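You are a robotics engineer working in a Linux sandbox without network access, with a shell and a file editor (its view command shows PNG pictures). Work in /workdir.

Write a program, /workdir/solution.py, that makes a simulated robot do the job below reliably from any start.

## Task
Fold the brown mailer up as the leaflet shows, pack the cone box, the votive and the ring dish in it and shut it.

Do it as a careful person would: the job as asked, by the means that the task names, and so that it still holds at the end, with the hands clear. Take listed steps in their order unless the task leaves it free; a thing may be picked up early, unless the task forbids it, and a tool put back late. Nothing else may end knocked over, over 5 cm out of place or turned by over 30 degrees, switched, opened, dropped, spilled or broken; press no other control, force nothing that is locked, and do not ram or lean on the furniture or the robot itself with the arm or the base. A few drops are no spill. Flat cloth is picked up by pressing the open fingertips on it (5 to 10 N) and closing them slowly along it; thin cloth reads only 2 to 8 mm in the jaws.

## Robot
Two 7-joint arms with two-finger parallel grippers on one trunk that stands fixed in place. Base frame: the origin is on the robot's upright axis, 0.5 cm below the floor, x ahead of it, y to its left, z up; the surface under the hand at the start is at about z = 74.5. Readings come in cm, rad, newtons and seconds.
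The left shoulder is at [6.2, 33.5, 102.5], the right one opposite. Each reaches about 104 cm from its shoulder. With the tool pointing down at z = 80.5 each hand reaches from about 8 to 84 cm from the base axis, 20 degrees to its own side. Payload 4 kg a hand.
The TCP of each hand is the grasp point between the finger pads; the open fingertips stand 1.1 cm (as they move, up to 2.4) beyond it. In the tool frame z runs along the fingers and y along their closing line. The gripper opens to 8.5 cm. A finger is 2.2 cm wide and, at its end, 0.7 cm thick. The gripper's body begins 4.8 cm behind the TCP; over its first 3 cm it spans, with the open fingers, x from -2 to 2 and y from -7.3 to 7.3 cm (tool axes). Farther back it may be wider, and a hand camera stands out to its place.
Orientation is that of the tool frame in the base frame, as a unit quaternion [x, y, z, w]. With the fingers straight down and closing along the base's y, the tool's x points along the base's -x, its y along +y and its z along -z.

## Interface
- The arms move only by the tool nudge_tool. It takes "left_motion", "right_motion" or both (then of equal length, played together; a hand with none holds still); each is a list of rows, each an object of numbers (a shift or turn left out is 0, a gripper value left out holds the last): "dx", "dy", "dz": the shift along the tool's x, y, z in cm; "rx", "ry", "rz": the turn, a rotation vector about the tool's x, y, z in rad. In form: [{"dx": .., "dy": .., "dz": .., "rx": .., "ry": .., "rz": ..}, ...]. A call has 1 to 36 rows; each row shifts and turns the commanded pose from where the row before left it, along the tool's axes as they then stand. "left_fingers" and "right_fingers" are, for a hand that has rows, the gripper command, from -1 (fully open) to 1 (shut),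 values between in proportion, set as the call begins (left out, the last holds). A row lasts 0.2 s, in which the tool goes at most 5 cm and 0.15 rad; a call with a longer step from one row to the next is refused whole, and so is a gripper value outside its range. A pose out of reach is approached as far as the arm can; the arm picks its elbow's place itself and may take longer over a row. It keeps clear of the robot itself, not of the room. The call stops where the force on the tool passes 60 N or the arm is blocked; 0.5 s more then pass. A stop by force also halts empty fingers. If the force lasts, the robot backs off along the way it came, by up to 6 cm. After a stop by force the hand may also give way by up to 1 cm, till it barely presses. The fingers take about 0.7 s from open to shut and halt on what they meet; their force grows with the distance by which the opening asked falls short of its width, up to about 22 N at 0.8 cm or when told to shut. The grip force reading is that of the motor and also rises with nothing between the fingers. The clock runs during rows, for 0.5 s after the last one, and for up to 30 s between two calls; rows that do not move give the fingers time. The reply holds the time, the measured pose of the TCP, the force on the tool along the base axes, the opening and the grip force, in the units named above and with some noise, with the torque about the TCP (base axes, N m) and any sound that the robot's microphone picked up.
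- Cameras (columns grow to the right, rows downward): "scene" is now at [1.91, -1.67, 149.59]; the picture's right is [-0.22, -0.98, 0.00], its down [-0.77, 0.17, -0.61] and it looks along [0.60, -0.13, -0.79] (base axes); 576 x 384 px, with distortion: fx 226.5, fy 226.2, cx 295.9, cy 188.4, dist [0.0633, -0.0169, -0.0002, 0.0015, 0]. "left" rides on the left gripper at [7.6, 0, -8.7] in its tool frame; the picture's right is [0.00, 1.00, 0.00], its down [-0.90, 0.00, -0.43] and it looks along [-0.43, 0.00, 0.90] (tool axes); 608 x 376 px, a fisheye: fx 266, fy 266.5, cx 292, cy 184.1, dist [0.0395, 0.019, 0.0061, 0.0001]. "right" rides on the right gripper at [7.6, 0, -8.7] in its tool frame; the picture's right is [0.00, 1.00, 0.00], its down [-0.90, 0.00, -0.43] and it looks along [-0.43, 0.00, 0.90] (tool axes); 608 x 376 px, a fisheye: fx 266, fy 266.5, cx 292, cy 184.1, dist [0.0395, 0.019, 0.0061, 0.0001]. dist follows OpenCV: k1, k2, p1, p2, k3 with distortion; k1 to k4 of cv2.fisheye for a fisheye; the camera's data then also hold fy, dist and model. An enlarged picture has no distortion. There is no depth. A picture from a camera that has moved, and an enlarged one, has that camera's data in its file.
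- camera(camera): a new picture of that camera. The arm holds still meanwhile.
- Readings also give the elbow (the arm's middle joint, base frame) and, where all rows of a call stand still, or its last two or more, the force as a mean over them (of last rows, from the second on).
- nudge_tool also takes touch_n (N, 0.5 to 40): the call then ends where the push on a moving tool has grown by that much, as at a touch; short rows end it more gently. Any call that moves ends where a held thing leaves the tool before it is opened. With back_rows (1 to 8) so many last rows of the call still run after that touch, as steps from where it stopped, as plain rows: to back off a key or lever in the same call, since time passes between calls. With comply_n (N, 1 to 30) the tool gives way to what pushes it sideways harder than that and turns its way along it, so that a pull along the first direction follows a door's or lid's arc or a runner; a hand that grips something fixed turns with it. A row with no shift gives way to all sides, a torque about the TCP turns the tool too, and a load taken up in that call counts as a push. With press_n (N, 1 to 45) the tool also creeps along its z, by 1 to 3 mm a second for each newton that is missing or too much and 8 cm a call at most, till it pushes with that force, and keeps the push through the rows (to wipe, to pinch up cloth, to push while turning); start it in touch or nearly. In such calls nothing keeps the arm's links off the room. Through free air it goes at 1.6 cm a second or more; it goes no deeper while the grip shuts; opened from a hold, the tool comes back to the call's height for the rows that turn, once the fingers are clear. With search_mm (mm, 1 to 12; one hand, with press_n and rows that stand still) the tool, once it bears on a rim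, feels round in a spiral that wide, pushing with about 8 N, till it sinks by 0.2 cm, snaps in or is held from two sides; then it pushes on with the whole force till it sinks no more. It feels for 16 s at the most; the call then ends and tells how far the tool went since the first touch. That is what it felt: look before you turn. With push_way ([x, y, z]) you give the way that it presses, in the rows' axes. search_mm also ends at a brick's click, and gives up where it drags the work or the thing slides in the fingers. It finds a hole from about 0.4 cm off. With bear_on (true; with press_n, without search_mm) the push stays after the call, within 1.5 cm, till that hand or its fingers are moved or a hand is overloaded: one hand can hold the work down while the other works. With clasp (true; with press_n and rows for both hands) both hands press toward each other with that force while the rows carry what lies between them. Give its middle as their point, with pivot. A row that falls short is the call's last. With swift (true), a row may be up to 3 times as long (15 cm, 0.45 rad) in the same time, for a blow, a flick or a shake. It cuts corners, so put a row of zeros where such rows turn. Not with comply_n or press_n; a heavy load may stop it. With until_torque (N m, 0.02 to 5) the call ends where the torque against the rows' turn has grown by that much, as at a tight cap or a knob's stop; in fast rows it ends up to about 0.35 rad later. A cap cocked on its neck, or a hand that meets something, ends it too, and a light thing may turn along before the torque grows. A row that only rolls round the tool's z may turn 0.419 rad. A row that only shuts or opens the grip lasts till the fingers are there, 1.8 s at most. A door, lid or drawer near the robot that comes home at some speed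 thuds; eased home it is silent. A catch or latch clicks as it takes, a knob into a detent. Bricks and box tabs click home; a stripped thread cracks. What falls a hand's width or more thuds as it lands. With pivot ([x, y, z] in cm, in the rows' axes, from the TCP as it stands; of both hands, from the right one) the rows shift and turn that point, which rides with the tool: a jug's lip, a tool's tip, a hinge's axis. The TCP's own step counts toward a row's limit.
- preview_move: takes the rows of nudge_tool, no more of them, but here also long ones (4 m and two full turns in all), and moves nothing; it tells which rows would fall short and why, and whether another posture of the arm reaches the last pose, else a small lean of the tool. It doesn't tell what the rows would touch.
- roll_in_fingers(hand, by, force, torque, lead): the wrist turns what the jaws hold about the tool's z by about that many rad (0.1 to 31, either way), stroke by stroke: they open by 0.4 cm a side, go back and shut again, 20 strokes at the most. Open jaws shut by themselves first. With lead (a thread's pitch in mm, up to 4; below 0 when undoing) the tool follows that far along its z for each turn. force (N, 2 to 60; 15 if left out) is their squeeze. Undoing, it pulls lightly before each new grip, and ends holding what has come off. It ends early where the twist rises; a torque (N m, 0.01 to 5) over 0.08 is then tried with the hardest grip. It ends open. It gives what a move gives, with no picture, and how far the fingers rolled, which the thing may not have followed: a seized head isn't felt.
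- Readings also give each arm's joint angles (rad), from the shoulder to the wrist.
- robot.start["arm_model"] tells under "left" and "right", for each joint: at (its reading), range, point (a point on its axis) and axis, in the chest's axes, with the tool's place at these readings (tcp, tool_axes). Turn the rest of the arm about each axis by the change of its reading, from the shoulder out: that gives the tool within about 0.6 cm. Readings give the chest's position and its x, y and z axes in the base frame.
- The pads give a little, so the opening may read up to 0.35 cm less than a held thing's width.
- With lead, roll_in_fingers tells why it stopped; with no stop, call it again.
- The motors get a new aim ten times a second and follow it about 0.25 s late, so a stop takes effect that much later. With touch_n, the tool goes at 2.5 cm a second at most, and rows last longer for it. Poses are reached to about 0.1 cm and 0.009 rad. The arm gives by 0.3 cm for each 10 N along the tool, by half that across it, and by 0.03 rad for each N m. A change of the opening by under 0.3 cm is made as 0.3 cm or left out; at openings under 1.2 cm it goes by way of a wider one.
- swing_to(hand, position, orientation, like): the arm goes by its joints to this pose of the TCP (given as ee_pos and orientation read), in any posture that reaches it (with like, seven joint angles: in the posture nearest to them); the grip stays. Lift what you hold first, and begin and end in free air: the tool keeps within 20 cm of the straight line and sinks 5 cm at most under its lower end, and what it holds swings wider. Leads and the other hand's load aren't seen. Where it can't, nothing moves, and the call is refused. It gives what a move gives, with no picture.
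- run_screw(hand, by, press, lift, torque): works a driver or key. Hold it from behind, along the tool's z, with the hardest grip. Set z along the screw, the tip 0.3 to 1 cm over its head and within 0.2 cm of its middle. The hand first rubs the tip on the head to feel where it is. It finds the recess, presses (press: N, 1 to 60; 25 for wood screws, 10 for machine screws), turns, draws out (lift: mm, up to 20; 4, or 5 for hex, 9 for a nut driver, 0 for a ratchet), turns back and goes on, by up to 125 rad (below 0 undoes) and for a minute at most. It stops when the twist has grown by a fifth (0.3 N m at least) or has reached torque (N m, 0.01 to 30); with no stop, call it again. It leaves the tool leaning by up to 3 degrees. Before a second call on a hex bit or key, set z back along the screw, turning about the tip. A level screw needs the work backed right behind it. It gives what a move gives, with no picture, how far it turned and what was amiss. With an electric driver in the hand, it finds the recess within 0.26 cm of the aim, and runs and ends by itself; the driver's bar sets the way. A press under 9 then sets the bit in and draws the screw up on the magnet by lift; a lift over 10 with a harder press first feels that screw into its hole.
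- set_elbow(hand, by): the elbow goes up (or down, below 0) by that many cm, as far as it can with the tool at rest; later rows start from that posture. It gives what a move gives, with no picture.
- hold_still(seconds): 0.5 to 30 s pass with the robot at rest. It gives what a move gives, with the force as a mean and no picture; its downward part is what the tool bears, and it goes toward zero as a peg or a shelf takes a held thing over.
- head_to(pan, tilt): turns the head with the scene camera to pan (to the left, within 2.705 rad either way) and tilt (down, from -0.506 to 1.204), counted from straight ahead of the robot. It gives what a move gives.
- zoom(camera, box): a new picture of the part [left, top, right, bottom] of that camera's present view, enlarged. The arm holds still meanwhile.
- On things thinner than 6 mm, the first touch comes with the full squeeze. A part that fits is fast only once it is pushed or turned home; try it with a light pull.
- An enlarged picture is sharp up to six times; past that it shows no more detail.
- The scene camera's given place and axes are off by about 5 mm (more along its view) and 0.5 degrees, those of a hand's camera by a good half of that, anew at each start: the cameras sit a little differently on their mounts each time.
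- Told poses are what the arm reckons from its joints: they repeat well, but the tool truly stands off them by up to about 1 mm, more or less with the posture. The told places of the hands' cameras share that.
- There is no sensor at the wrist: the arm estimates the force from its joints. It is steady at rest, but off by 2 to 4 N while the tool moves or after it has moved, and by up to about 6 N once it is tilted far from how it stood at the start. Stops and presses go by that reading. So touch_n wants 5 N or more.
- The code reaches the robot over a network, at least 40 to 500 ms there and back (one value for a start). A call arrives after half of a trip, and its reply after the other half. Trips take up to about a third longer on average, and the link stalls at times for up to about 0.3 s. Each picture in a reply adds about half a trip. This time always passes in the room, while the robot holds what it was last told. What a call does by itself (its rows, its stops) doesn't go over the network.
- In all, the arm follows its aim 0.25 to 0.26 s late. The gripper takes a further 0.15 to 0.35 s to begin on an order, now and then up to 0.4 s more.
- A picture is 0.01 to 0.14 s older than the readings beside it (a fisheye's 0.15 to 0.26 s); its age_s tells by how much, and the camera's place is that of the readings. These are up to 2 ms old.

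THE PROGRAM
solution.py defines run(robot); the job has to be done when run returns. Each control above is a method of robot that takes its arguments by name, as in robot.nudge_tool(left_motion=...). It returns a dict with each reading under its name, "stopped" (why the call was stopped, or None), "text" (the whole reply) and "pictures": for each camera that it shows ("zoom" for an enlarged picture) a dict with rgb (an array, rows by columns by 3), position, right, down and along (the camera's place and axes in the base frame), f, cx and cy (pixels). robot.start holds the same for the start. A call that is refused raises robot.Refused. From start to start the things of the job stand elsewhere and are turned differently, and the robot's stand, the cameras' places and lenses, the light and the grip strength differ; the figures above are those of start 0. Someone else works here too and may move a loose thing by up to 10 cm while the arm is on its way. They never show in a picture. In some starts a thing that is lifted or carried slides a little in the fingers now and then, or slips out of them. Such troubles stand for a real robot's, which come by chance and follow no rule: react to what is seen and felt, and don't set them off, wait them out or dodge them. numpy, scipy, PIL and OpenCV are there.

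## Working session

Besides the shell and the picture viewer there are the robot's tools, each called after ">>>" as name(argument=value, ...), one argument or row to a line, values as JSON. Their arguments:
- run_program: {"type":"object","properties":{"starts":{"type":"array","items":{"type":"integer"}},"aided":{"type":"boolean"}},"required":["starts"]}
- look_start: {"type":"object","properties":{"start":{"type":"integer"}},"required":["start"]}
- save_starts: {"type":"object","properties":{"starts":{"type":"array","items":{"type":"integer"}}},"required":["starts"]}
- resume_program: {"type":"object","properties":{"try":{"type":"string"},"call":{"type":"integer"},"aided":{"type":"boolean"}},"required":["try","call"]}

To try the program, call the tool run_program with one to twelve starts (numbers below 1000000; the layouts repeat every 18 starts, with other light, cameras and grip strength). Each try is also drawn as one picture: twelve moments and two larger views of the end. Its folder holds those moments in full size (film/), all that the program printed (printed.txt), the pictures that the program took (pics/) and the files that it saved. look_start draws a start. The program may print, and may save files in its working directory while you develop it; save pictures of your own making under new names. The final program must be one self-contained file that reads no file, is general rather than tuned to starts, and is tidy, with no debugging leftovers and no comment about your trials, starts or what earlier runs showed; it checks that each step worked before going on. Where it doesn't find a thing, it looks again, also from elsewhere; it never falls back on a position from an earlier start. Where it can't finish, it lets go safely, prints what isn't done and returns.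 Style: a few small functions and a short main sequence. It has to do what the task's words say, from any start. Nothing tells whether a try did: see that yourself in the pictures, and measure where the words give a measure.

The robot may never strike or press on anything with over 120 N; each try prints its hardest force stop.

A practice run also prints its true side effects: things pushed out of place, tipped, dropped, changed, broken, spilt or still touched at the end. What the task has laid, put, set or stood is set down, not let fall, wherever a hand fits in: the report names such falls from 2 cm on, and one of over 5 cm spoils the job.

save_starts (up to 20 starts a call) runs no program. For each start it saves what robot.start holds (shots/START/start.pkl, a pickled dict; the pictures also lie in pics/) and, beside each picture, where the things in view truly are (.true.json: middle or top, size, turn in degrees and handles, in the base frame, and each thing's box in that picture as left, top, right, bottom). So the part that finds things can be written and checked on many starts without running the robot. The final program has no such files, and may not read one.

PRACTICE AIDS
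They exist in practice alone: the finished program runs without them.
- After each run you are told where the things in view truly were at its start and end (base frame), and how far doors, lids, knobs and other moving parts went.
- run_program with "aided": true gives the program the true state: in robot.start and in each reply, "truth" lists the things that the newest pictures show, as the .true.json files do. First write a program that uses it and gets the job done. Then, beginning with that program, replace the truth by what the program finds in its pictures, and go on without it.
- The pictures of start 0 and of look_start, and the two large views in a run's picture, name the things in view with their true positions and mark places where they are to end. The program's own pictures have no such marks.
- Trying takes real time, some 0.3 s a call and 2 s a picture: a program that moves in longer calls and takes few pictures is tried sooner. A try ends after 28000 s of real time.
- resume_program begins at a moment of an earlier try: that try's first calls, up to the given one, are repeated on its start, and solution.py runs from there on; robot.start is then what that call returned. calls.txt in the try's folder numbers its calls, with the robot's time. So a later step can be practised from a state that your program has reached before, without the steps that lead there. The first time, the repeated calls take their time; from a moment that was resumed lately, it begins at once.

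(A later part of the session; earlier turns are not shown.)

>>> run_program(
  starts=[204,206,208,217,218,222,224,226,232,240,242,244],
  aided=true,
)

```text
start 204: the program ran to its end; ended at 1286 s after 557 calls; force stops 0; side effects: none; picture: runs/100_start204/film.png
truly, at the start (base frame, cm): brown mailer middle [39.6, -19.4, 73.5], turned -88.0 degrees; cone box middle [50.7, -41.0, 74.4], turned 99.0 degrees; brown mailer inside top [40.0, -19.4, 73.7], turned -88.0 degrees; votive middle [56.5, 5.1, 74.5], turned 164.0 degrees; ring dish middle [59.7, -38.9, 74.3], turned 136.0 degrees; brown mailer right inner wall middle [40.3, -38.7, 73.5], turned to 0.0 degrees (shut 90.0, open 0.0); brown mailer right wall top middle [40.2, -35.4, 73.5], turned to 0.0 degrees (shut 90.0, open 0.0); brown mailer right outer wall middle [40.1, -32.0, 73.5], turned to 0.0 degrees (shut 90.0, open 0.0); brown mailer right front ear middle [31.0, -31.7, 73.5], turned to -0.0 degrees (shut 90.0, open 0.0); brown mailer right back ear middle [49.1, -31.1, 73.5], turned to 0.0 degrees (shut 90.0, open 0.0); brown mailer left lid wing middle [57.6, -8.0, 73.5], turned to 0.0 degrees (shut 90.0, open 0.0); brown mailer left back ear middle [48.3, -7.1, 73.5], turned to 0.0 degrees (shut 90.0, open 0.0); brown mailer left inner wall middle [38.9, 0.0, 73.5], turned to 0.0 degrees (shut 90.0, open 0.0); drain pin middle [48.7, 20.3, 76.2], turned -93.0 degrees; brown mailer left wall top middle [39.1, -3.4, 73.5], turned to 0.0 degrees (shut 90.0, open 0.0); brown mailer left outer wall middle [39.2, -6.8, 73.5], turned to 0.0 degrees (shut 90.0, open 0.0)
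truly, at the end (base frame, cm): brown mailer right wall top middle [54.9, -21.2, 79.7], turned to 88.8 degrees (shut 90.0, open 0.0); brown mailer right outer wall middle [54.9, -21.6, 76.6], turned to 89.5 degrees (shut 90.0, open 0.0); brown mailer right lid wing middle [54.8, -20.4, 77.1], turned to 91.5 degrees (shut 90.0, open 0.0); brown mailer right inner wall middle [54.9, -20.9, 76.7], turned to 90.6 degrees (shut 90.0, open 0.0); brown mailer lid middle [54.4, -12.0, 79.4], turned to 91.0 degrees (shut 90.0, open 0.0); brown mailer front wall middle [48.2, -12.3, 76.6], turned to 89.1 degrees (shut 90.0, open 0.0); brown mailer tuck flap middle [48.5, -12.3, 76.5], turned to 88.6 degrees (shut 90.0, open 0.0); brown mailer back wall middle [60.4, -11.6, 76.6], turned to 91.3 degrees (shut 90.0, open 0.0); brown mailer left wall top middle [53.9, -2.7, 79.6], turned to 91.2 degrees (shut 90.0, open 0.0); brown mailer left lid wing middle [53.9, -3.6, 77.1], turned to 91.4 degrees (shut 90.0, open 0.0); brown mailer left inner wall middle [53.9, -3.1, 76.6], turned to 88.1 degrees (shut 90.0, open 0.0); drain pin middle [48.7, 20.3, 76.2], turned -93.0 degrees; brown mailer left outer wall middle [53.8, -2.4, 76.6], turned to 89.6 degrees (shut 90.0, open 0.0); drain pin middle [43.9, 20.5, 76.2], turned -93.0 degrees; thumb nut middle [58.4, 20.3, 74.3], turned 87.0 degrees; pin block middle [43.9, 20.5, 74.5], turned -93.0 degrees
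truly, parts that move: brown mailer right inner wall turns from 90 (shut) to 0 (open) degrees: 0 at the start, 0 to 120.1 on the way, 90.6 at the end; brown mailer right wall top turns from 90 (shut) to 0 (open) degrees: 0 at the start, 0 to 93.4 on the way, 88.8 at the end; brown mailer right outer wall turns from 90 (shut) to 0 (open) degrees: 0 at the start, 0 to 90.4 on the way, 89.5 at the end; brown mailer right front ear turns from 90 (shut) to 0 (open) degrees: -0 at the start, -3.4 to 148.5 on the way, 89.5 at the end; brown mailer right back ear turns from 90 (shut) to 0 (open) degrees: 0 at the start, 0 to 155 on the way, 89.5 at the end; brown mailer left lid wing turns from 90 (shut) to 0 (open) degrees: 0 at the start, 0 to 155.7 on the way, 91.4 at the end; brown mailer left back ear turns from 90 (shut) to 0 (open) degrees: 0 at the start, 0 to 156.5 on the way, 89.5 at the end; brown mailer left inner wall turns from 90 (shut) to 0 (open) degrees: 0 at the start, 0 to 110.5 on the way, 88.1 at the end
The mailer is folded, packed and shut.

start 206: the program ran to its end; ended at 625 s after 272 calls; force stops 0; side effects: none; picture: runs/100_start206/film.png
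truly, at the start (base frame, cm): brown mailer middle [33.3, -9.2, 73.6], turned -106.0 degrees; cone box middle [54.7, -34.8, 74.4], turned -14.0 degrees; brown mailer inside top [33.7, -9.3, 73.7], turned -106.0 degrees; votive middle [56.6, 5.5, 74.5], turned -136.0 degrees; ring dish middle [45.1, -40.0, 74.3], turned -51.0 degrees; brown mailer left outer wall middle [36.9, 3.0, 73.6], turned to 0.0 degrees (shut 90.0, open 0.0); brown mailer left wall top middle [37.8, 6.2, 73.6], turned to 0.0 degrees (shut 90.0, open 0.0); brown mailer left back ear middle [45.4, -0.3, 73.6], turned to 0.0 degrees (shut 90.0, open 0.0); brown mailer left inner wall middle [38.8, 9.4, 73.6], turned to 0.0 degrees (shut 90.0, open 0.0); brown mailer left front ear middle [28.0, 4.9, 73.6], turned to -0.0 degrees (shut 90.0, open 0.0); brown mailer back wall middle [42.1, -11.8, 73.6], turned to -0.0 degrees (shut 90.0, open 0.0); brown mailer front wall middle [24.5, -6.6, 73.6], turned to 0.0 degrees (shut 90.0, open 0.0); brown mailer left lid wing middle [53.9, -4.1, 73.6], turned to 0.0 degrees (shut 90.0, open 0.0); drain pin middle [38.7, 21.3, 76.2], turned -90.0 degrees; drain pin middle [33.9, 21.3, 76.2], turned -90.0 degrees; drain pin middle [43.5, 21.3, 76.2], turned -90.0 degrees
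truly, at the end (base frame, cm): brown mailer middle [46.6, -9.8, 73.6], turned -102.0 degrees; cone box middle [54.7, -34.8, 74.4], turned -14.0 degrees; brown mailer inside top [46.9, -9.9, 73.8], turned -102.0 degrees; votive middle [56.6, 5.5, 74.5], turned -136.0 degrees; ring dish middle [45.1, -40.0, 74.3], turned -51.0 degrees; brown mailer right inner wall middle [43.4, -24.7, 81.3], turned to 25.5 degrees (shut 90.0, open 0.0); brown mailer left inner wall middle [49.9, 5.6, 80.9], turned to 26.6 degrees (shut 90.0, open 0.0); brown mailer left lid wing middle [63.6, -2.5, 81.9], turned to 0.0 degrees (shut 90.0, open 0.0); brown mailer left back ear middle [54.8, -2.2, 77.6], turned to 91.1 degrees (shut 90.0, open 0.0); brown mailer left wall top middle [49.6, 4.3, 77.9], turned to 1.0 degrees (shut 90.0, open 0.0); brown mailer right wall top middle [43.6, -23.6, 78.2], turned to 1.4 degrees (shut 90.0, open 0.0); brown mailer lid middle [61.2, -12.9, 81.8], turned to 0.1 degrees (shut 90.0, open 0.0); brown mailer tuck flap middle [67.4, -14.3, 87.7], turned to -0.0 degrees (shut 90.0, open 0.0); brown mailer left front ear middle [44.6, 0.2, 77.0], turned to 87.0 degrees (shut 90.0, open 0.0); brown mailer left outer wall middle [49.0, 1.8, 75.6], turned to 41.2 degrees (shut 90.0, open 0.0); brown mailer right lid wing middle [59.1, -23.4, 81.9], turned to -1.4 degrees (shut 90.0, open 0.0)
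truly, parts that move: brown mailer left outer wall turns from 90 (shut) to 0 (open) degrees: 0 at the start, 0 to 82.7 on the way, 41.2 at the end; brown mailer left wall top turns from 90 (shut) to 0 (open) degrees: 0 at the start, 0 to 11.6 on the way, 1 at the end; brown mailer left back ear turns from 90 (shut) to 0 (open) degrees: 0 at the start, 0 to 155.8 on the way, 91.1 at the end; brown mailer left inner wall turns from 90 (shut) to 0 (open) degrees: 0 at the start, 0 to 54.5 on the way, 26.6 at the end; brown mailer left front ear turns from 90 (shut) to 0 (open) degrees: -0 at the start, -4.1 to 150 on the way, 87 at the end; brown mailer back wall turns from 90 (shut) to 0 (open) degrees: -0 at the start, -0 to 92.2 on the way, 42.9 at the end; brown mailer front wall turns from 90 (shut) to 0 (open) degrees: 0 at the start, 0 to 136.7 on the way, 79.7 at the end; brown mailer left lid wing turns from 90 (shut) to 0 (open) degrees: 0 at the start, 0 to 0 on the way, 0 at the end
Not done: folding the mailer, packing the goods, shutting the lid (the right arm has no room for its next move).

start 208: the program ran to its end; ended at 1401 s after 601 calls; force stops 0; side effects: none; picture: runs/100_start208/film.png
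truly, at the start (base frame, cm): brown mailer middle [55.3, 20.2, 74.4], turned -71.0 degrees; cone box middle [76.7, 5.9, 75.2], turned 61.0 degrees; brown mailer inside top [55.7, 20.3, 74.5], turned -71.0 degrees; votive middle [57.6, 50.2, 75.3], turned -74.0 degrees; ring dish middle [89.3, 14.1, 75.1], turned 92.0 degrees; brown mailer right front ear middle [50.5, 5.9, 74.4], turned to -0.0 degrees (shut 90.0, open 0.0); brown mailer right inner wall middle [61.5, 1.8, 74.4], turned to 0.0 degrees (shut 90.0, open 0.0); brown mailer right wall top middle [60.4, 5.0, 74.4], turned to 0.0 degrees (shut 90.0, open 0.0); brown mailer right outer wall middle [59.3, 8.2, 74.4], turned to 0.0 degrees (shut 90.0, open 0.0); brown mailer left front ear middle [42.9, 28.7, 74.4], turned to -0.0 degrees (shut 90.0, open 0.0); brown mailer front wall middle [46.6, 17.3, 74.4], turned to 0.0 degrees (shut 90.0, open 0.0); brown mailer left wall top middle [50.2, 35.4, 74.4], turned to 0.0 degrees (shut 90.0, open 0.0); brown mailer left outer wall middle [51.3, 32.2, 74.4], turned to 0.0 degrees (shut 90.0, open 0.0); brown mailer left inner wall middle [49.2, 38.5, 74.4], turned to 0.0 degrees (shut 90.0, open 0.0); drain pin middle [37.7, 47.4, 77.0], turned -58.0 degrees; drain pin middle [41.7, 49.9, 77.0], turned -58.0 degrees
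truly, at the end (base frame, cm): brown mailer left wall top middle [54.0, 20.6, 80.5], turned to 90.3 degrees (shut 90.0, open 0.0); brown mailer left outer wall middle [53.9, 21.0, 77.5], turned to 89.5 degrees (shut 90.0, open 0.0); brown mailer left lid wing middle [54.1, 19.7, 78.0], turned to 93.1 degrees (shut 90.0, open 0.0); brown mailer left inner wall middle [54.0, 20.2, 77.5], turned to 89.0 degrees (shut 90.0, open 0.0); brown mailer lid middle [55.0, 11.4, 80.3], turned to 91.0 degrees (shut 90.0, open 0.0); brown mailer front wall middle [48.8, 10.7, 77.4], turned to 89.1 degrees (shut 90.0, open 0.0); brown mailer tuck flap middle [49.1, 10.8, 77.3], turned to 88.6 degrees (shut 90.0, open 0.0); brown mailer back wall middle [61.0, 12.1, 77.5], turned to 91.3 degrees (shut 90.0, open 0.0); brown mailer right wall top middle [56.0, 2.2, 80.5], turned to 83.4 degrees (shut 90.0, open 0.0); brown mailer right lid wing middle [55.9, 3.1, 78.0], turned to 93.3 degrees (shut 90.0, open 0.0); brown mailer right inner wall middle [55.9, 2.6, 77.6], turned to 95.9 degrees (shut 90.0, open 0.0); brown mailer right outer wall middle [56.0, 1.9, 77.5], turned to 89.6 degrees (shut 90.0, open 0.0); pin block middle [41.7, 49.9, 75.3], turned -58.0 degrees; planter core middle [29.3, 50.9, 76.4], turned 122.0 degrees; planter core middle [36.0, 55.2, 76.4], turned 122.0 degrees; thumb nut middle [53.7, 58.1, 75.1], turned 122.0 degrees
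truly, parts that move: brown mailer right front ear turns from 90 (shut) to 0 (open) degrees: -0 at the start, -3.5 to 149.3 on the way, 89.5 at the end; brown mailer right inner wall turns from 90 (shut) to 0 (open) degrees: 0 at the start, 0 to 120.5 on the way, 95.9 at the end; brown mailer right wall top turns from 90 (shut) to 0 (open) degrees: 0 at the start, 0 to 88.3 on the way, 83.4 at the end; brown mailer right outer wall turns from 90 (shut) to 0 (open) degrees: 0 at the start, 0 to 90.4 on the way, 89.6 at the end; brown mailer left front ear turns from 90 (shut) to 0 (open) degrees: -0 at the start, -3.5 to 148.2 on the way, 89.5 at the end; brown mailer front wall turns from 90 (shut) to 0 (open) degrees: 0 at the start, 0 to 136.3 on the way, 89.1 at the end; brown mailer left wall top turns from 90 (shut) to 0 (open) degrees: 0 at the start, 0 to 91.7 on the way, 90.3 at the end; brown mailer left outer wall turns from 90 (shut) to 0 (open) degrees: 0 at the start, 0 to 90.4 on the way, 89.5 at the end
The mailer is folded, packed and shut.

start 217: the program ran to its end; ended at 1246 s after 568 calls; force stops 0; side effects: none; picture: runs/100_start217/film.png
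truly, at the start (base frame, cm): brown mailer middle [36.2, -20.2, 74.4], turned -128.0 degrees; cone box middle [62.1, -47.0, 75.2], turned -87.0 degrees; brown mailer inside top [36.5, -20.4, 74.5], turned -128.0 degrees; votive middle [62.3, -8.4, 75.3], turned -137.0 degrees; ring dish middle [40.0, -49.4, 75.1], turned 12.0 degrees; brown mailer left wall top middle [46.0, -7.5, 74.4], turned to 0.0 degrees (shut 90.0, open 0.0); brown mailer left inner wall middle [48.0, -4.9, 74.4], turned to 0.0 degrees (shut 90.0, open 0.0); brown mailer left outer wall middle [43.9, -10.2, 74.4], turned to 0.0 degrees (shut 90.0, open 0.0); brown mailer left front ear middle [36.3, -5.2, 74.4], turned to -0.0 degrees (shut 90.0, open 0.0); brown mailer left back ear middle [50.7, -16.3, 74.4], turned to 0.0 degrees (shut 90.0, open 0.0); brown mailer right lid wing middle [44.2, -39.9, 74.4], turned to 0.0 degrees (shut 90.0, open 0.0); drain pin middle [48.9, 12.4, 77.0], turned -99.0 degrees; drain pin middle [44.1, 13.1, 77.0], turned -99.0 degrees; drain pin middle [53.6, 11.7, 77.0], turned -99.0 degrees; pin block middle [48.9, 12.4, 75.3], turned -99.0 degrees; brown mailer right back ear middle [36.0, -35.2, 74.4], turned to 0.0 degrees (shut 90.0, open 0.0)
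truly, at the end (base frame, cm): brown mailer middle [48.8, -8.6, 74.4], turned -84.0 degrees; brown mailer right wall top middle [49.7, -17.8, 80.5], turned to 86.5 degrees (shut 90.0, open 0.0); brown mailer right lid wing middle [49.6, -16.9, 78.0], turned to 91.9 degrees (shut 90.0, open 0.0); brown mailer right outer wall middle [49.7, -18.1, 77.4], turned to 89.6 degrees (shut 90.0, open 0.0); brown mailer right inner wall middle [49.6, -17.4, 77.5], turned to 92.8 degrees (shut 90.0, open 0.0); brown mailer lid middle [48.8, -8.6, 80.2], turned to 90.9 degrees (shut 90.0, open 0.0); brown mailer tuck flap middle [42.9, -9.2, 77.3], turned to 88.7 degrees (shut 90.0, open 0.0); brown mailer front wall middle [42.6, -9.2, 77.4], turned to 89.1 degrees (shut 90.0, open 0.0); brown mailer back wall middle [54.8, -8.0, 77.4], turned to 91.2 degrees (shut 90.0, open 0.0); drain pin middle [48.9, 12.4, 77.0], turned -98.0 degrees; drain pin middle [44.1, 13.1, 77.0], turned -99.0 degrees; brown mailer left wall top middle [47.8, 0.7, 80.5], turned to 85.0 degrees (shut 90.0, open 0.0); drain pin middle [53.6, 11.7, 77.0], turned -99.0 degrees; brown mailer left lid wing middle [47.9, -0.3, 78.0], turned to 93.0 degrees (shut 90.0, open 0.0); planter core middle [48.0, 20.1, 76.4], turned 81.0 degrees; pin block middle [48.9, 12.4, 75.3], turned -99.0 degrees
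truly, parts that move: brown mailer left wall top turns from 90 (shut) to 0 (open) degrees: 0 at the start, -4.8 to 86.5 on the way, 85 at the end; brown mailer left inner wall turns from 90 (shut) to 0 (open) degrees: 0 at the start, 0 to 140.5 on the way, 94.3 at the end; brown mailer left outer wall turns from 90 (shut) to 0 (open) degrees: 0 at the start, 0 to 90.5 on the way, 89.6 at the end; brown mailer left front ear turns from 90 (shut) to 0 (open) degrees: -0 at the start, -5.7 to 147.7 on the way, 89.5 at the end; brown mailer left back ear turns from 90 (shut) to 0 (open) degrees: 0 at the start, 0 to 157.8 on the way, 89.5 at the end; brown mailer right lid wing turns from 90 (shut) to 0 (open) degrees: 0 at the start, -0.8 to 157.2 on the way, 91.9 at the end; brown mailer right back ear turns from 90 (shut) to 0 (open) degrees: 0 at the start, 0 to 155.4 on the way, 89.5 at the end; brown mailer right inner wall turns from 90 (shut) to 0 (open) degrees: 0 at the start, 0 to 118.6 on the way, 92.8 at the end
The mailer is folded, packed and shut.

start 218: the program ran to its end; ended at 1413 s after 623 calls; force stops 0; side effects: none; picture: runs/100_start218/film.png
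truly, at the start (base frame, cm): brown mailer middle [39.8, -21.0, 73.6], turned -97.0 degrees; cone box middle [55.8, -46.1, 74.5], turned 127.0 degrees; brown mailer inside top [40.2, -21.1, 73.8], turned -97.0 degrees; votive middle [68.1, 9.2, 74.6], turned 174.0 degrees; ring dish middle [70.2, -41.7, 74.4], turned -87.0 degrees; brown mailer left inner wall middle [42.0, -1.8, 73.6], turned to 0.0 degrees (shut 90.0, open 0.0); brown mailer left wall top middle [41.7, -5.1, 73.6], turned to 0.0 degrees (shut 90.0, open 0.0); brown mailer left outer wall middle [41.3, -8.5, 73.6], turned to 0.0 degrees (shut 90.0, open 0.0); brown mailer left front ear middle [32.2, -8.1, 73.6], turned to -0.0 degrees (shut 90.0, open 0.0); drain pin middle [43.6, 15.3, 76.3], turned -88.0 degrees; brown mailer left back ear middle [50.2, -10.2, 73.6], turned to 0.0 degrees (shut 90.0, open 0.0); drain pin middle [48.4, 15.5, 76.3], turned -88.0 degrees; pin block middle [48.4, 15.5, 74.6], turned -88.0 degrees; brown mailer front wall middle [30.7, -20.0, 73.6], turned to 0.0 degrees (shut 90.0, open 0.0); drain pin middle [53.2, 15.6, 76.3], turned -88.0 degrees; planter core middle [38.1, 22.6, 75.7], turned 92.0 degrees
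truly, at the end (base frame, cm): brown mailer left wall top middle [53.2, 4.0, 79.7], turned to 89.9 degrees (shut 90.0, open 0.0); brown mailer left outer wall middle [53.2, 4.3, 76.7], turned to 89.5 degrees (shut 90.0, open 0.0); brown mailer left lid wing middle [53.3, 3.1, 77.2], turned to 93.2 degrees (shut 90.0, open 0.0); brown mailer left inner wall middle [53.3, 3.6, 76.7], turned to 89.5 degrees (shut 90.0, open 0.0); drain pin middle [48.4, 15.5, 76.3], turned -88.0 degrees; drain pin middle [53.2, 15.6, 76.3], turned -88.0 degrees; drain pin middle [43.6, 15.3, 76.3], turned -88.0 degrees; pin block middle [48.4, 15.5, 74.6], turned -88.0 degrees; brown mailer lid middle [54.2, -5.2, 79.5], turned to 91.0 degrees (shut 90.0, open 0.0); brown mailer front wall middle [48.0, -5.8, 76.6], turned to 89.1 degrees (shut 90.0, open 0.0); brown mailer tuck flap middle [48.3, -5.8, 76.6], turned to 88.6 degrees (shut 90.0, open 0.0); planter core middle [46.1, 22.9, 75.7], turned 92.0 degrees; brown mailer back wall middle [60.2, -4.6, 76.7], turned to 91.2 degrees (shut 90.0, open 0.0); planter core middle [54.1, 23.2, 75.7], turned 92.0 degrees; thumb nut middle [62.8, 16.4, 74.4], turned 92.0 degrees; planter core middle [38.1, 22.6, 75.7], turned 92.0 degrees
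truly, parts that move: brown mailer left inner wall turns from 90 (shut) to 0 (open) degrees: 0 at the start, 0 to 134 on the way, 89.5 at the end; brown mailer left wall top turns from 90 (shut) to 0 (open) degrees: 0 at the start, 0 to 91.3 on the way, 89.9 at the end; brown mailer left outer wall turns from 90 (shut) to 0 (open) degrees: 0 at the start, 0 to 90.5 on the way, 89.5 at the end; brown mailer left front ear turns from 90 (shut) to 0 (open) degrees: -0 at the start, -3.3 to 149.3 on the way, 89.5 at the end; brown mailer left back ear turns from 90 (shut) to 0 (open) degrees: 0 at the start, 0 to 157.6 on the way, 89.5 at the end; brown mailer front wall turns from 90 (shut) to 0 (open) degrees: 0 at the start, 0 to 136.2 on the way, 89.1 at the end; brown mailer right outer wall turns from 90 (shut) to 0 (open) degrees: 0 at the start, 0 to 90.5 on the way, 89.6 at the end; brown mailer right wall top turns from 90 (shut) to 0 (open) degrees: 0 at the start, 0 to 91.5 on the way, 85.4 at the end
The mailer is folded, packed and shut.

start 222: the program ran to its end; ended at 1615 s after 612 calls; force stops 0; side effects: none; picture: runs/100_start222/film.png
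truly, at the start (base frame, cm): brown mailer middle [39.6, -19.4, 74.4], turned -88.0 degrees; cone box middle [50.7, -41.0, 75.3], turned 99.0 degrees; brown mailer inside top [40.0, -19.4, 74.6], turned -88.0 degrees; votive middle [56.5, 5.1, 75.4], turned 164.0 degrees; ring dish middle [59.7, -38.9, 75.2], turned 136.0 degrees; brown mailer left lid wing middle [57.6, -8.0, 74.4], turned to 0.0 degrees (shut 90.0, open 0.0); brown mailer left back ear middle [48.3, -7.1, 74.4], turned to 0.0 degrees (shut 90.0, open 0.0); brown mailer right front ear middle [31.0, -31.7, 74.4], turned to -0.0 degrees (shut 90.0, open 0.0); brown mailer right wall top middle [40.2, -35.4, 74.4], turned to 0.0 degrees (shut 90.0, open 0.0); brown mailer right outer wall middle [40.1, -32.0, 74.4], turned to 0.0 degrees (shut 90.0, open 0.0); brown mailer right inner wall middle [40.3, -38.7, 74.4], turned to 0.0 degrees (shut 90.0, open 0.0); brown mailer left wall top middle [39.1, -3.4, 74.4], turned to 0.0 degrees (shut 90.0, open 0.0); brown mailer left inner wall middle [38.9, 0.0, 74.4], turned to 0.0 degrees (shut 90.0, open 0.0); brown mailer left outer wall middle [39.2, -6.8, 74.4], turned to 0.0 degrees (shut 90.0, open 0.0); brown mailer lid middle [57.9, -18.8, 74.4], turned to -0.0 degrees (shut 90.0, open 0.0); brown mailer front wall middle [30.5, -19.7, 74.4], turned to 0.0 degrees (shut 90.0, open 0.0)
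truly, at the end (base frame, cm): brown mailer right wall top middle [53.9, -21.3, 80.6], turned to 80.6 degrees (shut 90.0, open 0.0); brown mailer right lid wing middle [53.8, -20.5, 78.1], turned to 91.5 degrees (shut 90.0, open 0.0); brown mailer right outer wall middle [54.0, -21.7, 77.5], turned to 89.6 degrees (shut 90.0, open 0.0); brown mailer right inner wall middle [53.9, -21.0, 77.7], turned to 98.6 degrees (shut 90.0, open 0.0); brown mailer lid middle [53.0, -12.1, 80.3], turned to 91.0 degrees (shut 90.0, open 0.0); brown mailer front wall middle [46.8, -12.7, 77.5], turned to 89.1 degrees (shut 90.0, open 0.0); brown mailer tuck flap middle [47.1, -12.7, 77.4], turned to 88.6 degrees (shut 90.0, open 0.0); brown mailer back wall middle [59.1, -11.5, 77.5], turned to 91.3 degrees (shut 90.0, open 0.0); brown mailer left wall top middle [52.1, -2.9, 80.6], turned to 85.0 degrees (shut 90.0, open 0.0); brown mailer left lid wing middle [52.2, -3.8, 78.1], turned to 93.0 degrees (shut 90.0, open 0.0); brown mailer left inner wall middle [52.1, -3.3, 77.6], turned to 94.3 degrees (shut 90.0, open 0.0); drain pin middle [48.7, 20.3, 77.1], turned -93.0 degrees; brown mailer left outer wall middle [52.0, -2.6, 77.5], turned to 89.6 degrees (shut 90.0, open 0.0); drain pin middle [43.9, 20.5, 77.1], turned -93.0 degrees; pin block middle [43.9, 20.5, 75.4], turned -93.0 degrees; thumb nut middle [58.4, 20.3, 75.2], turned 87.0 degrees
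truly, parts that move: brown mailer left lid wing turns from 90 (shut) to 0 (open) degrees: 0 at the start, 0 to 157.4 on the way, 93 at the end; brown mailer left back ear turns from 90 (shut) to 0 (open) degrees: 0 at the start, 0 to 155.1 on the way, 89.5 at the end; brown mailer right front ear turns from 90 (shut) to 0 (open) degrees: -0 at the start, -3.5 to 148.9 on the way, 89.5 at the end; brown mailer right wall top turns from 90 (shut) to 0 (open) degrees: 0 at the start, 0 to 85.8 on the way, 80.6 at the end; brown mailer right outer wall turns from 90 (shut) to 0 (open) degrees: 0 at the start, -0.1 to 90.4 on the way, 89.6 at the end; brown mailer right inner wall turns from 90 (shut) to 0 (open) degrees: 0 at the start, 0 to 119.6 on the way, 98.6 at the end; brown mailer left wall top turns from 90 (shut) to 0 (open) degrees: 0 at the start, -0.3 to 86.4 on the way, 85 at the end; brown mailer left inner wall turns from 90 (shut) to 0 (open) degrees: 0 at the start, 0 to 137.4 on the way, 94.3 at the end
The mailer is folded, packed and shut.

start 224: the program ran to its end; ended at 777 s after 329 calls; force stops 0; side effects: none; picture: runs/100_start224/film.png
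truly, at the start (base frame, cm): brown mailer middle [33.3, -9.2, 74.4], turned -106.0 degrees; cone box middle [54.7, -34.8, 75.2], turned -14.0 degrees; brown mailer inside top [33.7, -9.3, 74.5], turned -106.0 degrees; votive middle [56.6, 5.5, 75.3], turned -136.0 degrees; ring dish middle [45.1, -40.0, 75.1], turned -51.0 degrees; brown mailer right lid wing middle [47.9, -24.7, 74.4], turned to 0.0 degrees (shut 90.0, open 0.0); brown mailer right back ear middle [38.6, -23.2, 74.4], turned to 0.0 degrees (shut 90.0, open 0.0); brown mailer right inner wall middle [27.8, -27.7, 74.4], turned to 0.0 degrees (shut 90.0, open 0.0); brown mailer left wall top middle [37.8, 6.2, 74.4], turned to 0.0 degrees (shut 90.0, open 0.0); brown mailer left outer wall middle [36.9, 3.0, 74.4], turned to 0.0 degrees (shut 90.0, open 0.0); brown mailer left inner wall middle [38.8, 9.4, 74.4], turned to 0.0 degrees (shut 90.0, open 0.0); brown mailer right wall top middle [28.8, -24.6, 74.4], turned to 0.0 degrees (shut 90.0, open 0.0); brown mailer left front ear middle [28.0, 4.9, 74.4], turned to -0.0 degrees (shut 90.0, open 0.0); brown mailer left back ear middle [45.4, -0.3, 74.4], turned to 0.0 degrees (shut 90.0, open 0.0); drain pin middle [38.7, 21.3, 77.0], turned -90.0 degrees; drain pin middle [33.9, 21.3, 77.0], turned -90.0 degrees
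truly, at the end (base frame, cm): brown mailer middle [46.2, -10.0, 74.4], turned -98.0 degrees; cone box middle [54.7, -34.8, 75.2], turned -14.0 degrees; brown mailer inside top [46.6, -10.0, 74.5], turned -98.0 degrees; votive middle [56.6, 5.5, 75.3], turned -136.0 degrees; ring dish middle [45.1, -40.0, 75.1], turned -51.0 degrees; brown mailer tuck flap middle [53.4, -10.9, 95.1], turned to 0.0 degrees (shut 90.0, open 0.0); brown mailer left lid wing middle [54.3, -0.2, 86.6], turned to 0.0 degrees (shut 90.0, open 0.0); brown mailer right lid wing middle [51.5, -21.5, 86.6], turned to -1.4 degrees (shut 90.0, open 0.0); brown mailer lid middle [52.9, -10.8, 86.5], turned to -1.1 degrees (shut 90.0, open 0.0); brown mailer left inner wall middle [47.6, 1.0, 81.9], turned to 39.5 degrees (shut 90.0, open 0.0); brown mailer right wall top middle [45.0, -19.1, 80.5], turned to 85.1 degrees (shut 90.0, open 0.0); brown mailer left back ear middle [50.9, -1.2, 77.4], turned to 88.8 degrees (shut 90.0, open 0.0); brown mailer left front ear middle [43.9, -0.2, 77.4], turned to 87.2 degrees (shut 90.0, open 0.0); brown mailer right inner wall middle [45.0, -18.8, 77.6], turned to 94.2 degrees (shut 90.0, open 0.0); brown mailer right outer wall middle [44.9, -19.5, 77.5], turned to 89.5 degrees (shut 90.0, open 0.0); brown mailer left outer wall middle [47.7, 1.4, 76.8], turned to 51.4 degrees (shut 90.0, open 0.0)
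truly, parts that move: brown mailer right lid wing turns from 90 (shut) to 0 (open) degrees: 0 at the start, -1.6 to 0 on the way, -1.4 at the end; brown mailer right back ear turns from 90 (shut) to 0 (open) degrees: 0 at the start, 0 to 156.8 on the way, 89.5 at the end; brown mailer right inner wall turns from 90 (shut) to 0 (open) degrees: 0 at the start, 0 to 116.6 on the way, 94.2 at the end; brown mailer left wall top turns from 90 (shut) to 0 (open) degrees: 0 at the start, 0 to 83.8 on the way, 46.4 at the end; brown mailer left outer wall turns from 90 (shut) to 0 (open) degrees: 0 at the start, 0 to 90.4 on the way, 51.4 at the end; brown mailer left inner wall turns from 90 (shut) to 0 (open) degrees: 0 at the start, 0 to 72.5 on the way, 39.5 at the end; brown mailer right wall top turns from 90 (shut) to 0 (open) degrees: 0 at the start, 0 to 87.8 on the way, 85.1 at the end; brown mailer left front ear turns from 90 (shut) to 0 (open) degrees: -0 at the start, -6.7 to 149.5 on the way, 87.2 at the end
Not done: folding the mailer, packing the goods, shutting the lid (the left hand was stopped: out of reach).

start 226: the program ran to its end; ended at 1233 s after 550 calls; force stops 0; side effects: none; picture: runs/100_start226/film.png
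truly, at the start (base frame, cm): brown mailer middle [43.6, -22.6, 74.7], turned -116.0 degrees; cone box middle [48.7, -47.8, 75.5], turned 17.0 degrees; brown mailer inside top [44.0, -22.8, 74.8], turned -116.0 degrees; votive middle [66.4, -3.0, 75.6], turned -119.0 degrees; ring dish middle [63.4, -51.0, 75.4], turned 47.0 degrees; brown mailer right inner wall middle [35.0, -40.0, 74.7], turned to 0.0 degrees (shut 90.0, open 0.0); brown mailer right wall top middle [36.5, -37.0, 74.7], turned to 0.0 degrees (shut 90.0, open 0.0); brown mailer right back ear middle [46.4, -37.4, 74.7], turned to 0.0 degrees (shut 90.0, open 0.0); brown mailer left front ear middle [40.9, -7.9, 74.7], turned to -0.0 degrees (shut 90.0, open 0.0); brown mailer left wall top middle [50.8, -8.3, 74.7], turned to 0.0 degrees (shut 90.0, open 0.0); brown mailer left outer wall middle [49.3, -11.3, 74.7], turned to 0.0 degrees (shut 90.0, open 0.0); brown mailer left inner wall middle [52.3, -5.3, 74.7], turned to 0.0 degrees (shut 90.0, open 0.0); brown mailer right outer wall middle [38.0, -34.0, 74.7], turned to 0.0 degrees (shut 90.0, open 0.0); brown mailer right lid wing middle [55.3, -40.4, 74.7], turned to 0.0 degrees (shut 90.0, open 0.0); drain pin middle [50.4, 9.1, 77.3], turned -103.0 degrees; drain pin middle [55.1, 8.0, 77.3], turned -103.0 degrees
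truly, at the end (base frame, cm): brown mailer right wall top middle [51.4, -20.4, 80.8], turned to 83.8 degrees (shut 90.0, open 0.0); brown mailer right outer wall middle [51.4, -20.8, 77.8], turned to 89.6 degrees (shut 90.0, open 0.0); brown mailer right lid wing middle [51.3, -19.5, 78.3], turned to 93.1 degrees (shut 90.0, open 0.0); brown mailer right inner wall middle [51.3, -20.0, 77.9], turned to 95.5 degrees (shut 90.0, open 0.0); brown mailer lid middle [50.8, -11.2, 80.6], turned to 90.9 degrees (shut 90.0, open 0.0); brown mailer tuck flap middle [44.9, -11.6, 77.6], turned to 88.7 degrees (shut 90.0, open 0.0); brown mailer front wall middle [44.6, -11.6, 77.7], turned to 89.1 degrees (shut 90.0, open 0.0); brown mailer back wall middle [56.8, -10.8, 77.7], turned to 91.2 degrees (shut 90.0, open 0.0); drain pin middle [50.4, 9.1, 77.3], turned -103.0 degrees; brown mailer left wall top middle [50.1, -1.9, 80.8], turned to 87.6 degrees (shut 90.0, open 0.0); drain pin middle [55.1, 8.0, 77.3], turned -103.0 degrees; planter core middle [47.0, 17.5, 76.7], turned 77.0 degrees; brown mailer left lid wing middle [50.2, -2.8, 78.3], turned to 90.3 degrees (shut 90.0, open 0.0); planter core middle [54.8, 15.8, 76.7], turned 77.0 degrees; brown mailer left inner wall middle [50.1, -2.3, 77.8], turned to 91.7 degrees (shut 90.0, open 0.0); pin block middle [55.1, 8.0, 75.6], turned -103.0 degrees
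truly, parts that move: brown mailer right inner wall turns from 90 (shut) to 0 (open) degrees: 0 at the start, 0 to 121.4 on the way, 95.5 at the end; brown mailer right wall top turns from 90 (shut) to 0 (open) degrees: 0 at the start, 0 to 88.7 on the way, 83.8 at the end; brown mailer right back ear turns from 90 (shut) to 0 (open) degrees: 0 at the start, 0 to 156.6 on the way, 89.5 at the end; brown mailer left front ear turns from 90 (shut) to 0 (open) degrees: -0 at the start, -2.5 to 150.7 on the way, 89.5 at the end; brown mailer left wall top turns from 90 (shut) to 0 (open) degrees: 0 at the start, 0 to 88.9 on the way, 87.6 at the end; brown mailer left outer wall turns from 90 (shut) to 0 (open) degrees: 0 at the start, 0 to 90.4 on the way, 89.6 at the end; brown mailer left inner wall turns from 90 (shut) to 0 (open) degrees: 0 at the start, 0 to 113.4 on the way, 91.7 at the end; brown mailer right outer wall turns from 90 (shut) to 0 (open) degrees: 0 at the start, 0 to 90.5 on the way, 89.6 at the end
The mailer is folded, packed and shut.

start 232: the program ran to its end; ended at 1304 s after 563 calls; force stops 0; side effects: none; picture: runs/100_start232/film.png
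truly, at the start (base frame, cm): brown mailer middle [38.3, -24.8, 73.6], turned -62.0 degrees; cone box middle [35.9, -49.8, 74.4], turned 48.0 degrees; brown mailer inside top [38.7, -24.6, 73.7], turned -62.0 degrees; votive middle [50.6, 2.6, 74.5], turned 135.0 degrees; ring dish middle [62.2, -43.0, 74.3], turned 171.0 degrees; brown mailer right front ear middle [35.9, -39.6, 73.6], turned to -0.0 degrees (shut 90.0, open 0.0); brown mailer right inner wall middle [47.4, -41.9, 73.6], turned to 0.0 degrees (shut 90.0, open 0.0); brown mailer left back ear middle [40.7, -9.9, 73.6], turned to 0.0 degrees (shut 90.0, open 0.0); brown mailer right wall top middle [45.8, -38.9, 73.6], turned to 0.0 degrees (shut 90.0, open 0.0); brown mailer left inner wall middle [29.3, -7.6, 73.6], turned to 0.0 degrees (shut 90.0, open 0.0); brown mailer left wall top middle [30.8, -10.6, 73.6], turned to 0.0 degrees (shut 90.0, open 0.0); drain pin middle [40.2, 12.2, 76.2], turned -93.0 degrees; brown mailer right outer wall middle [44.2, -35.9, 73.6], turned to 0.0 degrees (shut 90.0, open 0.0); brown mailer left outer wall middle [32.4, -13.6, 73.6], turned to 0.0 degrees (shut 90.0, open 0.0); drain pin middle [45.0, 11.9, 76.2], turned -93.0 degrees; brown mailer left lid wing middle [49.5, -6.7, 73.6], turned to 0.0 degrees (shut 90.0, open 0.0)
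truly, at the end (base frame, cm): brown mailer right wall top middle [54.0, -23.1, 79.7], turned to 85.9 degrees (shut 90.0, open 0.0); brown mailer right lid wing middle [53.9, -22.3, 77.2], turned to 90.7 degrees (shut 90.0, open 0.0); brown mailer right outer wall middle [54.0, -23.5, 76.6], turned to 89.6 degrees (shut 90.0, open 0.0); brown mailer right inner wall middle [54.0, -22.8, 76.7], turned to 93.4 degrees (shut 90.0, open 0.0); brown mailer lid middle [53.2, -13.9, 79.4], turned to 91.0 degrees (shut 90.0, open 0.0); brown mailer front wall middle [47.0, -14.5, 76.6], turned to 89.1 degrees (shut 90.0, open 0.0); brown mailer tuck flap middle [47.3, -14.4, 76.5], turned to 88.6 degrees (shut 90.0, open 0.0); brown mailer back wall middle [59.2, -13.4, 76.6], turned to 91.3 degrees (shut 90.0, open 0.0); drain pin middle [49.8, 11.7, 76.2], turned -93.0 degrees; brown mailer left wall top middle [52.3, -4.7, 79.7], turned to 87.2 degrees (shut 90.0, open 0.0); drain pin middle [45.0, 11.9, 76.2], turned -93.0 degrees; brown mailer left lid wing middle [52.4, -5.6, 77.2], turned to 92.9 degrees (shut 90.0, open 0.0); brown mailer left inner wall middle [52.4, -5.1, 76.7], turned to 92.2 degrees (shut 90.0, open 0.0); brown mailer left outer wall middle [52.3, -4.3, 76.6], turned to 89.6 degrees (shut 90.0, open 0.0); pin block middle [45.0, 11.9, 74.5], turned -93.0 degrees; drain pin middle [40.2, 12.2, 76.2], turned -93.0 degrees
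truly, parts that move: brown mailer right front ear turns from 90 (shut) to 0 (open) degrees: -0 at the start, -0 to 149.6 on the way, 89.5 at the end; brown mailer right inner wall turns from 90 (shut) to 0 (open) degrees: 0 at the start, 0 to 121.8 on the way, 93.4 at the end; brown mailer left back ear turns from 90 (shut) to 0 (open) degrees: 0 at the start, 0 to 156.2 on the way, 89.5 at the end; brown mailer right wall top turns from 90 (shut) to 0 (open) degrees: 0 at the start, 0 to 91.4 on the way, 85.9 at the end; brown mailer left inner wall turns from 90 (shut) to 0 (open) degrees: 0 at the start, 0 to 123.2 on the way, 92.2 at the end; brown mailer left wall top turns from 90 (shut) to 0 (open) degrees: 0 at the start, 0 to 88.5 on the way, 87.2 at the end; brown mailer right outer wall turns from 90 (shut) to 0 (open) degrees: 0 at the start, -0.2 to 90.4 on the way, 89.6 at the end; brown mailer left outer wall turns from 90 (shut) to 0 (open) degrees: 0 at the start, 0 to 90.5 on the way, 89.6 at the end
The mailer is folded, packed and shut.

start 240: the program ran to its end; ended at 1285 s after 577 calls; force stops 0; side effects: none; picture: runs/100_start240/film.png
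truly, at the start (base frame, cm): brown mailer middle [39.6, -19.4, 75.1], turned -88.0 degrees; cone box middle [50.7, -41.0, 76.0], turned 99.0 degrees; brown mailer inside top [40.0, -19.4, 75.3], turned -88.0 degrees; votive middle [56.5, 5.1, 76.1], turned 164.0 degrees; ring dish middle [59.7, -38.9, 75.9], turned 136.0 degrees; brown mailer left wall top middle [39.1, -3.4, 75.1], turned to 0.0 degrees (shut 90.0, open 0.0); brown mailer left outer wall middle [39.2, -6.8, 75.1], turned to 0.0 degrees (shut 90.0, open 0.0); brown mailer left inner wall middle [38.9, 0.0, 75.1], turned to 0.0 degrees (shut 90.0, open 0.0); brown mailer left front ear middle [30.1, -7.7, 75.1], turned to -0.0 degrees (shut 90.0, open 0.0); brown mailer left back ear middle [48.3, -7.1, 75.1], turned to 0.0 degrees (shut 90.0, open 0.0); brown mailer right front ear middle [31.0, -31.7, 75.1], turned to -0.0 degrees (shut 90.0, open 0.0); brown mailer front wall middle [30.5, -19.7, 75.1], turned to 0.0 degrees (shut 90.0, open 0.0); brown mailer right wall top middle [40.2, -35.4, 75.1], turned to 0.0 degrees (shut 90.0, open 0.0); brown mailer right outer wall middle [40.1, -32.0, 75.1], turned to 0.0 degrees (shut 90.0, open 0.0); brown mailer right inner wall middle [40.3, -38.7, 75.1], turned to 0.0 degrees (shut 90.0, open 0.0); brown mailer back wall middle [48.8, -19.1, 75.1], turned to -0.0 degrees (shut 90.0, open 0.0)
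truly, at the end (base frame, cm): brown mailer right wall top middle [55.1, -21.4, 81.3], turned to 86.6 degrees (shut 90.0, open 0.0); brown mailer right outer wall middle [55.1, -21.7, 78.2], turned to 89.6 degrees (shut 90.0, open 0.0); brown mailer right lid wing middle [55.0, -20.4, 78.7], turned to 93.2 degrees (shut 90.0, open 0.0); brown mailer right inner wall middle [55.1, -21.0, 78.3], turned to 92.7 degrees (shut 90.0, open 0.0); brown mailer lid middle [54.4, -12.1, 81.0], turned to 91.0 degrees (shut 90.0, open 0.0); brown mailer front wall middle [48.2, -12.6, 78.2], turned to 89.1 degrees (shut 90.0, open 0.0); brown mailer tuck flap middle [48.5, -12.6, 78.1], turned to 88.6 degrees (shut 90.0, open 0.0); brown mailer back wall middle [60.5, -11.7, 78.2], turned to 91.3 degrees (shut 90.0, open 0.0); brown mailer left wall top middle [53.7, -2.9, 81.3], turned to 80.0 degrees (shut 90.0, open 0.0); brown mailer left lid wing middle [53.8, -3.7, 78.7], turned to 89.9 degrees (shut 90.0, open 0.0); brown mailer left inner wall middle [53.7, -3.3, 78.3], turned to 99.2 degrees (shut 90.0, open 0.0); drain pin middle [48.7, 20.3, 77.8], turned -93.0 degrees; brown mailer left outer wall middle [53.7, -2.5, 78.2], turned to 89.6 degrees (shut 90.0, open 0.0); drain pin middle [43.9, 20.5, 77.8], turned -93.0 degrees; thumb nut middle [58.4, 20.3, 75.9], turned 87.0 degrees; pin block middle [43.9, 20.5, 76.1], turned -93.0 degrees
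truly, parts that move: brown mailer left wall top turns from 90 (shut) to 0 (open) degrees: 0 at the start, 0 to 81.5 on the way, 80 at the end; brown mailer left outer wall turns from 90 (shut) to 0 (open) degrees: 0 at the start, 0 to 90.5 on the way, 89.6 at the end; brown mailer left inner wall turns from 90 (shut) to 0 (open) degrees: 0 at the start, 0 to 131.3 on the way, 99.2 at the end; brown mailer left front ear turns from 90 (shut) to 0 (open) degrees: -0 at the start, -4 to 147.3 on the way, 89.5 at the end; brown mailer left back ear turns from 90 (shut) to 0 (open) degrees: 0 at the start, 0 to 155.9 on the way, 89.5 at the end; brown mailer right front ear turns from 90 (shut) to 0 (open) degrees: -0 at the start, -4 to 150.2 on the way, 89.5 at the end; brown mailer front wall turns from 90 (shut) to 0 (open) degrees: 0 at the start, 0 to 136.6 on the way, 89.1 at the end; brown mailer right wall top turns from 90 (shut) to 0 (open) degrees: 0 at the start, 0 to 92.1 on the way, 86.6 at the end
The mailer is folded, packed and shut.

start 242: the program ran to its end; ended at 853 s after 375 calls; force stops 0; side effects: none; picture: runs/100_start242/film.png
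truly, at the start (base frame, cm): brown mailer middle [33.3, -9.2, 74.2], turned -106.0 degrees; cone box middle [54.7, -34.8, 75.0], turned -14.0 degrees; brown mailer inside top [33.7, -9.3, 74.3], turned -106.0 degrees; votive middle [56.6, 5.5, 75.1], turned -136.0 degrees; ring dish middle [45.1, -40.0, 74.9], turned -51.0 degrees; brown mailer left outer wall middle [36.9, 3.0, 74.2], turned to 0.0 degrees (shut 90.0, open 0.0); brown mailer left wall top middle [37.8, 6.2, 74.2], turned to 0.0 degrees (shut 90.0, open 0.0); brown mailer right lid wing middle [47.9, -24.6, 74.2], turned to 0.0 degrees (shut 90.0, open 0.0); brown mailer left back ear middle [45.4, -0.2, 74.2], turned to 0.0 degrees (shut 90.0, open 0.0); brown mailer left inner wall middle [38.8, 9.4, 74.2], turned to 0.0 degrees (shut 90.0, open 0.0); brown mailer left front ear middle [28.0, 4.9, 74.2], turned to -0.0 degrees (shut 90.0, open 0.0); brown mailer back wall middle [42.1, -11.8, 74.2], turned to -0.0 degrees (shut 90.0, open 0.0); brown mailer right back ear middle [38.6, -23.2, 74.2], turned to 0.0 degrees (shut 90.0, open 0.0); brown mailer front wall middle [24.5, -6.6, 74.2], turned to 0.0 degrees (shut 90.0, open 0.0); brown mailer left lid wing middle [53.9, -4.1, 74.2], turned to 0.0 degrees (shut 90.0, open 0.0); drain pin middle [38.7, 21.3, 76.8], turned -90.0 degrees
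truly, at the end (base frame, cm): brown mailer middle [48.0, -11.2, 74.2], turned -93.0 degrees; cone box middle [55.3, -34.9, 75.0], turned -16.0 degrees; brown mailer inside top [48.4, -11.2, 74.3], turned -93.0 degrees; votive middle [56.6, 5.5, 75.1], turned -136.0 degrees; ring dish middle [50.2, -15.7, 75.2], turned -4.0 degrees; brown mailer tuck flap middle [54.7, -11.5, 95.0], turned to 0.0 degrees (shut 90.0, open 0.0); brown mailer lid middle [54.4, -11.5, 86.3], turned to -1.1 degrees (shut 90.0, open 0.0); brown mailer right lid wing middle [53.9, -22.2, 86.4], turned to -1.4 degrees (shut 90.0, open 0.0); brown mailer left lid wing middle [55.0, -0.8, 86.4], turned to 0.0 degrees (shut 90.0, open 0.0); brown mailer right wall top middle [47.5, -20.4, 80.3], turned to 84.5 degrees (shut 90.0, open 0.0); brown mailer left wall top middle [48.5, -1.9, 80.3], turned to 93.5 degrees (shut 90.0, open 0.0); brown mailer front wall middle [41.8, -10.8, 77.2], turned to 89.1 degrees (shut 90.0, open 0.0); brown mailer right inner wall middle [47.5, -20.0, 77.4], turned to 94.7 degrees (shut 90.0, open 0.0); brown mailer right front ear middle [44.0, -20.2, 77.2], turned to 89.5 degrees (shut 90.0, open 0.0); brown mailer right outer wall middle [47.4, -20.7, 77.3], turned to 89.6 degrees (shut 90.0, open 0.0); brown mailer back wall middle [54.2, -11.5, 77.3], turned to 89.1 degrees (shut 90.0, open 0.0)
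truly, parts that move: brown mailer left outer wall turns from 90 (shut) to 0 (open) degrees: 0 at the start, 0 to 90.4 on the way, 89.6 at the end; brown mailer left wall top turns from 90 (shut) to 0 (open) degrees: 0 at the start, -0.3 to 94.7 on the way, 93.5 at the end; brown mailer right lid wing turns from 90 (shut) to 0 (open) degrees: 0 at the start, -1.5 to 0 on the way, -1.4 at the end; brown mailer left back ear turns from 90 (shut) to 0 (open) degrees: 0 at the start, 0 to 156.8 on the way, 89.5 at the end; brown mailer left inner wall turns from 90 (shut) to 0 (open) degrees: 0 at the start, 0 to 109.3 on the way, 85.8 at the end; brown mailer left front ear turns from 90 (shut) to 0 (open) degrees: -0 at the start, -4.5 to 147.5 on the way, 89.5 at the end; brown mailer back wall turns from 90 (shut) to 0 (open) degrees: -0 at the start, -0 to 92.2 on the way, 89.1 at the end; brown mailer right back ear turns from 90 (shut) to 0 (open) degrees: 0 at the start, 0 to 155.7 on the way, 89.5 at the end
Not done: packing the goods, shutting the lid (the right arm has no room for its next move).

start 244: the program ran to its end; ended at 1590 s after 632 calls; force stops 0; side effects: none; picture: runs/100_start244/film.png
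truly, at the start (base frame, cm): brown mailer middle [55.3, 20.2, 74.2], turned -71.0 degrees; cone box middle [76.7, 5.9, 75.0], turned 61.0 degrees; brown mailer inside top [55.7, 20.3, 74.3], turned -71.0 degrees; votive middle [57.6, 50.2, 75.1], turned -74.0 degrees; ring dish middle [89.3, 14.1, 74.9], turned 92.0 degrees; drain pin middle [45.8, 52.5, 76.8], turned -58.0 degrees; brown mailer left inner wall middle [49.2, 38.5, 74.2], turned to 0.0 degrees (shut 90.0, open 0.0); brown mailer left wall top middle [50.2, 35.4, 74.2], turned to 0.0 degrees (shut 90.0, open 0.0); brown mailer left back ear middle [60.1, 34.4, 74.2], turned to 0.0 degrees (shut 90.0, open 0.0); drain pin middle [41.7, 49.9, 76.8], turned -58.0 degrees; thumb nut middle [53.7, 58.1, 74.9], turned 122.0 degrees; brown mailer left outer wall middle [51.3, 32.2, 74.2], turned to 0.0 degrees (shut 90.0, open 0.0); pin block middle [41.7, 49.9, 75.1], turned -58.0 degrees; brown mailer right front ear middle [50.5, 5.9, 74.2], turned to -0.0 degrees (shut 90.0, open 0.0); drain pin middle [37.7, 47.4, 76.8], turned -58.0 degrees; brown mailer left lid wing middle [69.3, 36.2, 74.2], turned to 0.0 degrees (shut 90.0, open 0.0)
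truly, at the end (base frame, cm): brown mailer left wall top middle [54.6, 20.5, 80.3], turned to 84.3 degrees (shut 90.0, open 0.0); brown mailer left outer wall middle [54.6, 20.9, 77.3], turned to 89.6 degrees (shut 90.0, open 0.0); brown mailer left lid wing middle [54.7, 19.6, 77.8], turned to 93.2 degrees (shut 90.0, open 0.0); brown mailer left inner wall middle [54.6, 20.2, 77.3], turned to 95.0 degrees (shut 90.0, open 0.0); brown mailer lid middle [55.6, 11.3, 80.0], turned to 90.9 degrees (shut 90.0, open 0.0); brown mailer front wall middle [49.4, 10.7, 77.2], turned to 89.1 degrees (shut 90.0, open 0.0); brown mailer tuck flap middle [49.7, 10.7, 77.1], turned to 88.7 degrees (shut 90.0, open 0.0); brown mailer back wall middle [61.7, 12.0, 77.2], turned to 91.3 degrees (shut 90.0, open 0.0); brown mailer right wall top middle [56.6, 2.1, 80.3], turned to 86.9 degrees (shut 90.0, open 0.0); brown mailer right lid wing middle [56.5, 2.9, 77.8], turned to 90.4 degrees (shut 90.0, open 0.0); brown mailer right inner wall middle [56.6, 2.5, 77.3], turned to 92.4 degrees (shut 90.0, open 0.0); brown mailer right outer wall middle [56.6, 1.8, 77.3], turned to 89.6 degrees (shut 90.0, open 0.0); drain pin middle [37.7, 47.4, 76.8], turned -58.0 degrees; drain pin middle [41.7, 49.9, 76.8], turned -58.0 degrees; pin block middle [41.7, 49.9, 75.1], turned -58.0 degrees; drain pin middle [45.8, 52.5, 76.8], turned -58.0 degrees
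truly, parts that move: brown mailer left inner wall turns from 90 (shut) to 0 (open) degrees: 0 at the start, 0 to 120.1 on the way, 95 at the end; brown mailer left wall top turns from 90 (shut) to 0 (open) degrees: 0 at the start, 0 to 85.7 on the way, 84.3 at the end; brown mailer left back ear turns from 90 (shut) to 0 (open) degrees: 0 at the start, 0 to 156.5 on the way, 89.5 at the end; brown mailer left outer wall turns from 90 (shut) to 0 (open) degrees: 0 at the start, 0 to 90.4 on the way, 89.6 at the end; brown mailer right front ear turns from 90 (shut) to 0 (open) degrees: -0 at the start, -2.6 to 148.9 on the way, 89.5 at the end; brown mailer left lid wing turns from 90 (shut) to 0 (open) degrees: 0 at the start, 0 to 158.5 on the way, 93.2 at the end; brown mailer left front ear turns from 90 (shut) to 0 (open) degrees: -0 at the start, -2.6 to 149.2 on the way, 89.5 at the end; brown mailer right inner wall turns from 90 (shut) to 0 (open) degrees: 0 at the start, 0 to 127.3 on the way, 92.4 at the end
The mailer is folded, packed and shut.
```

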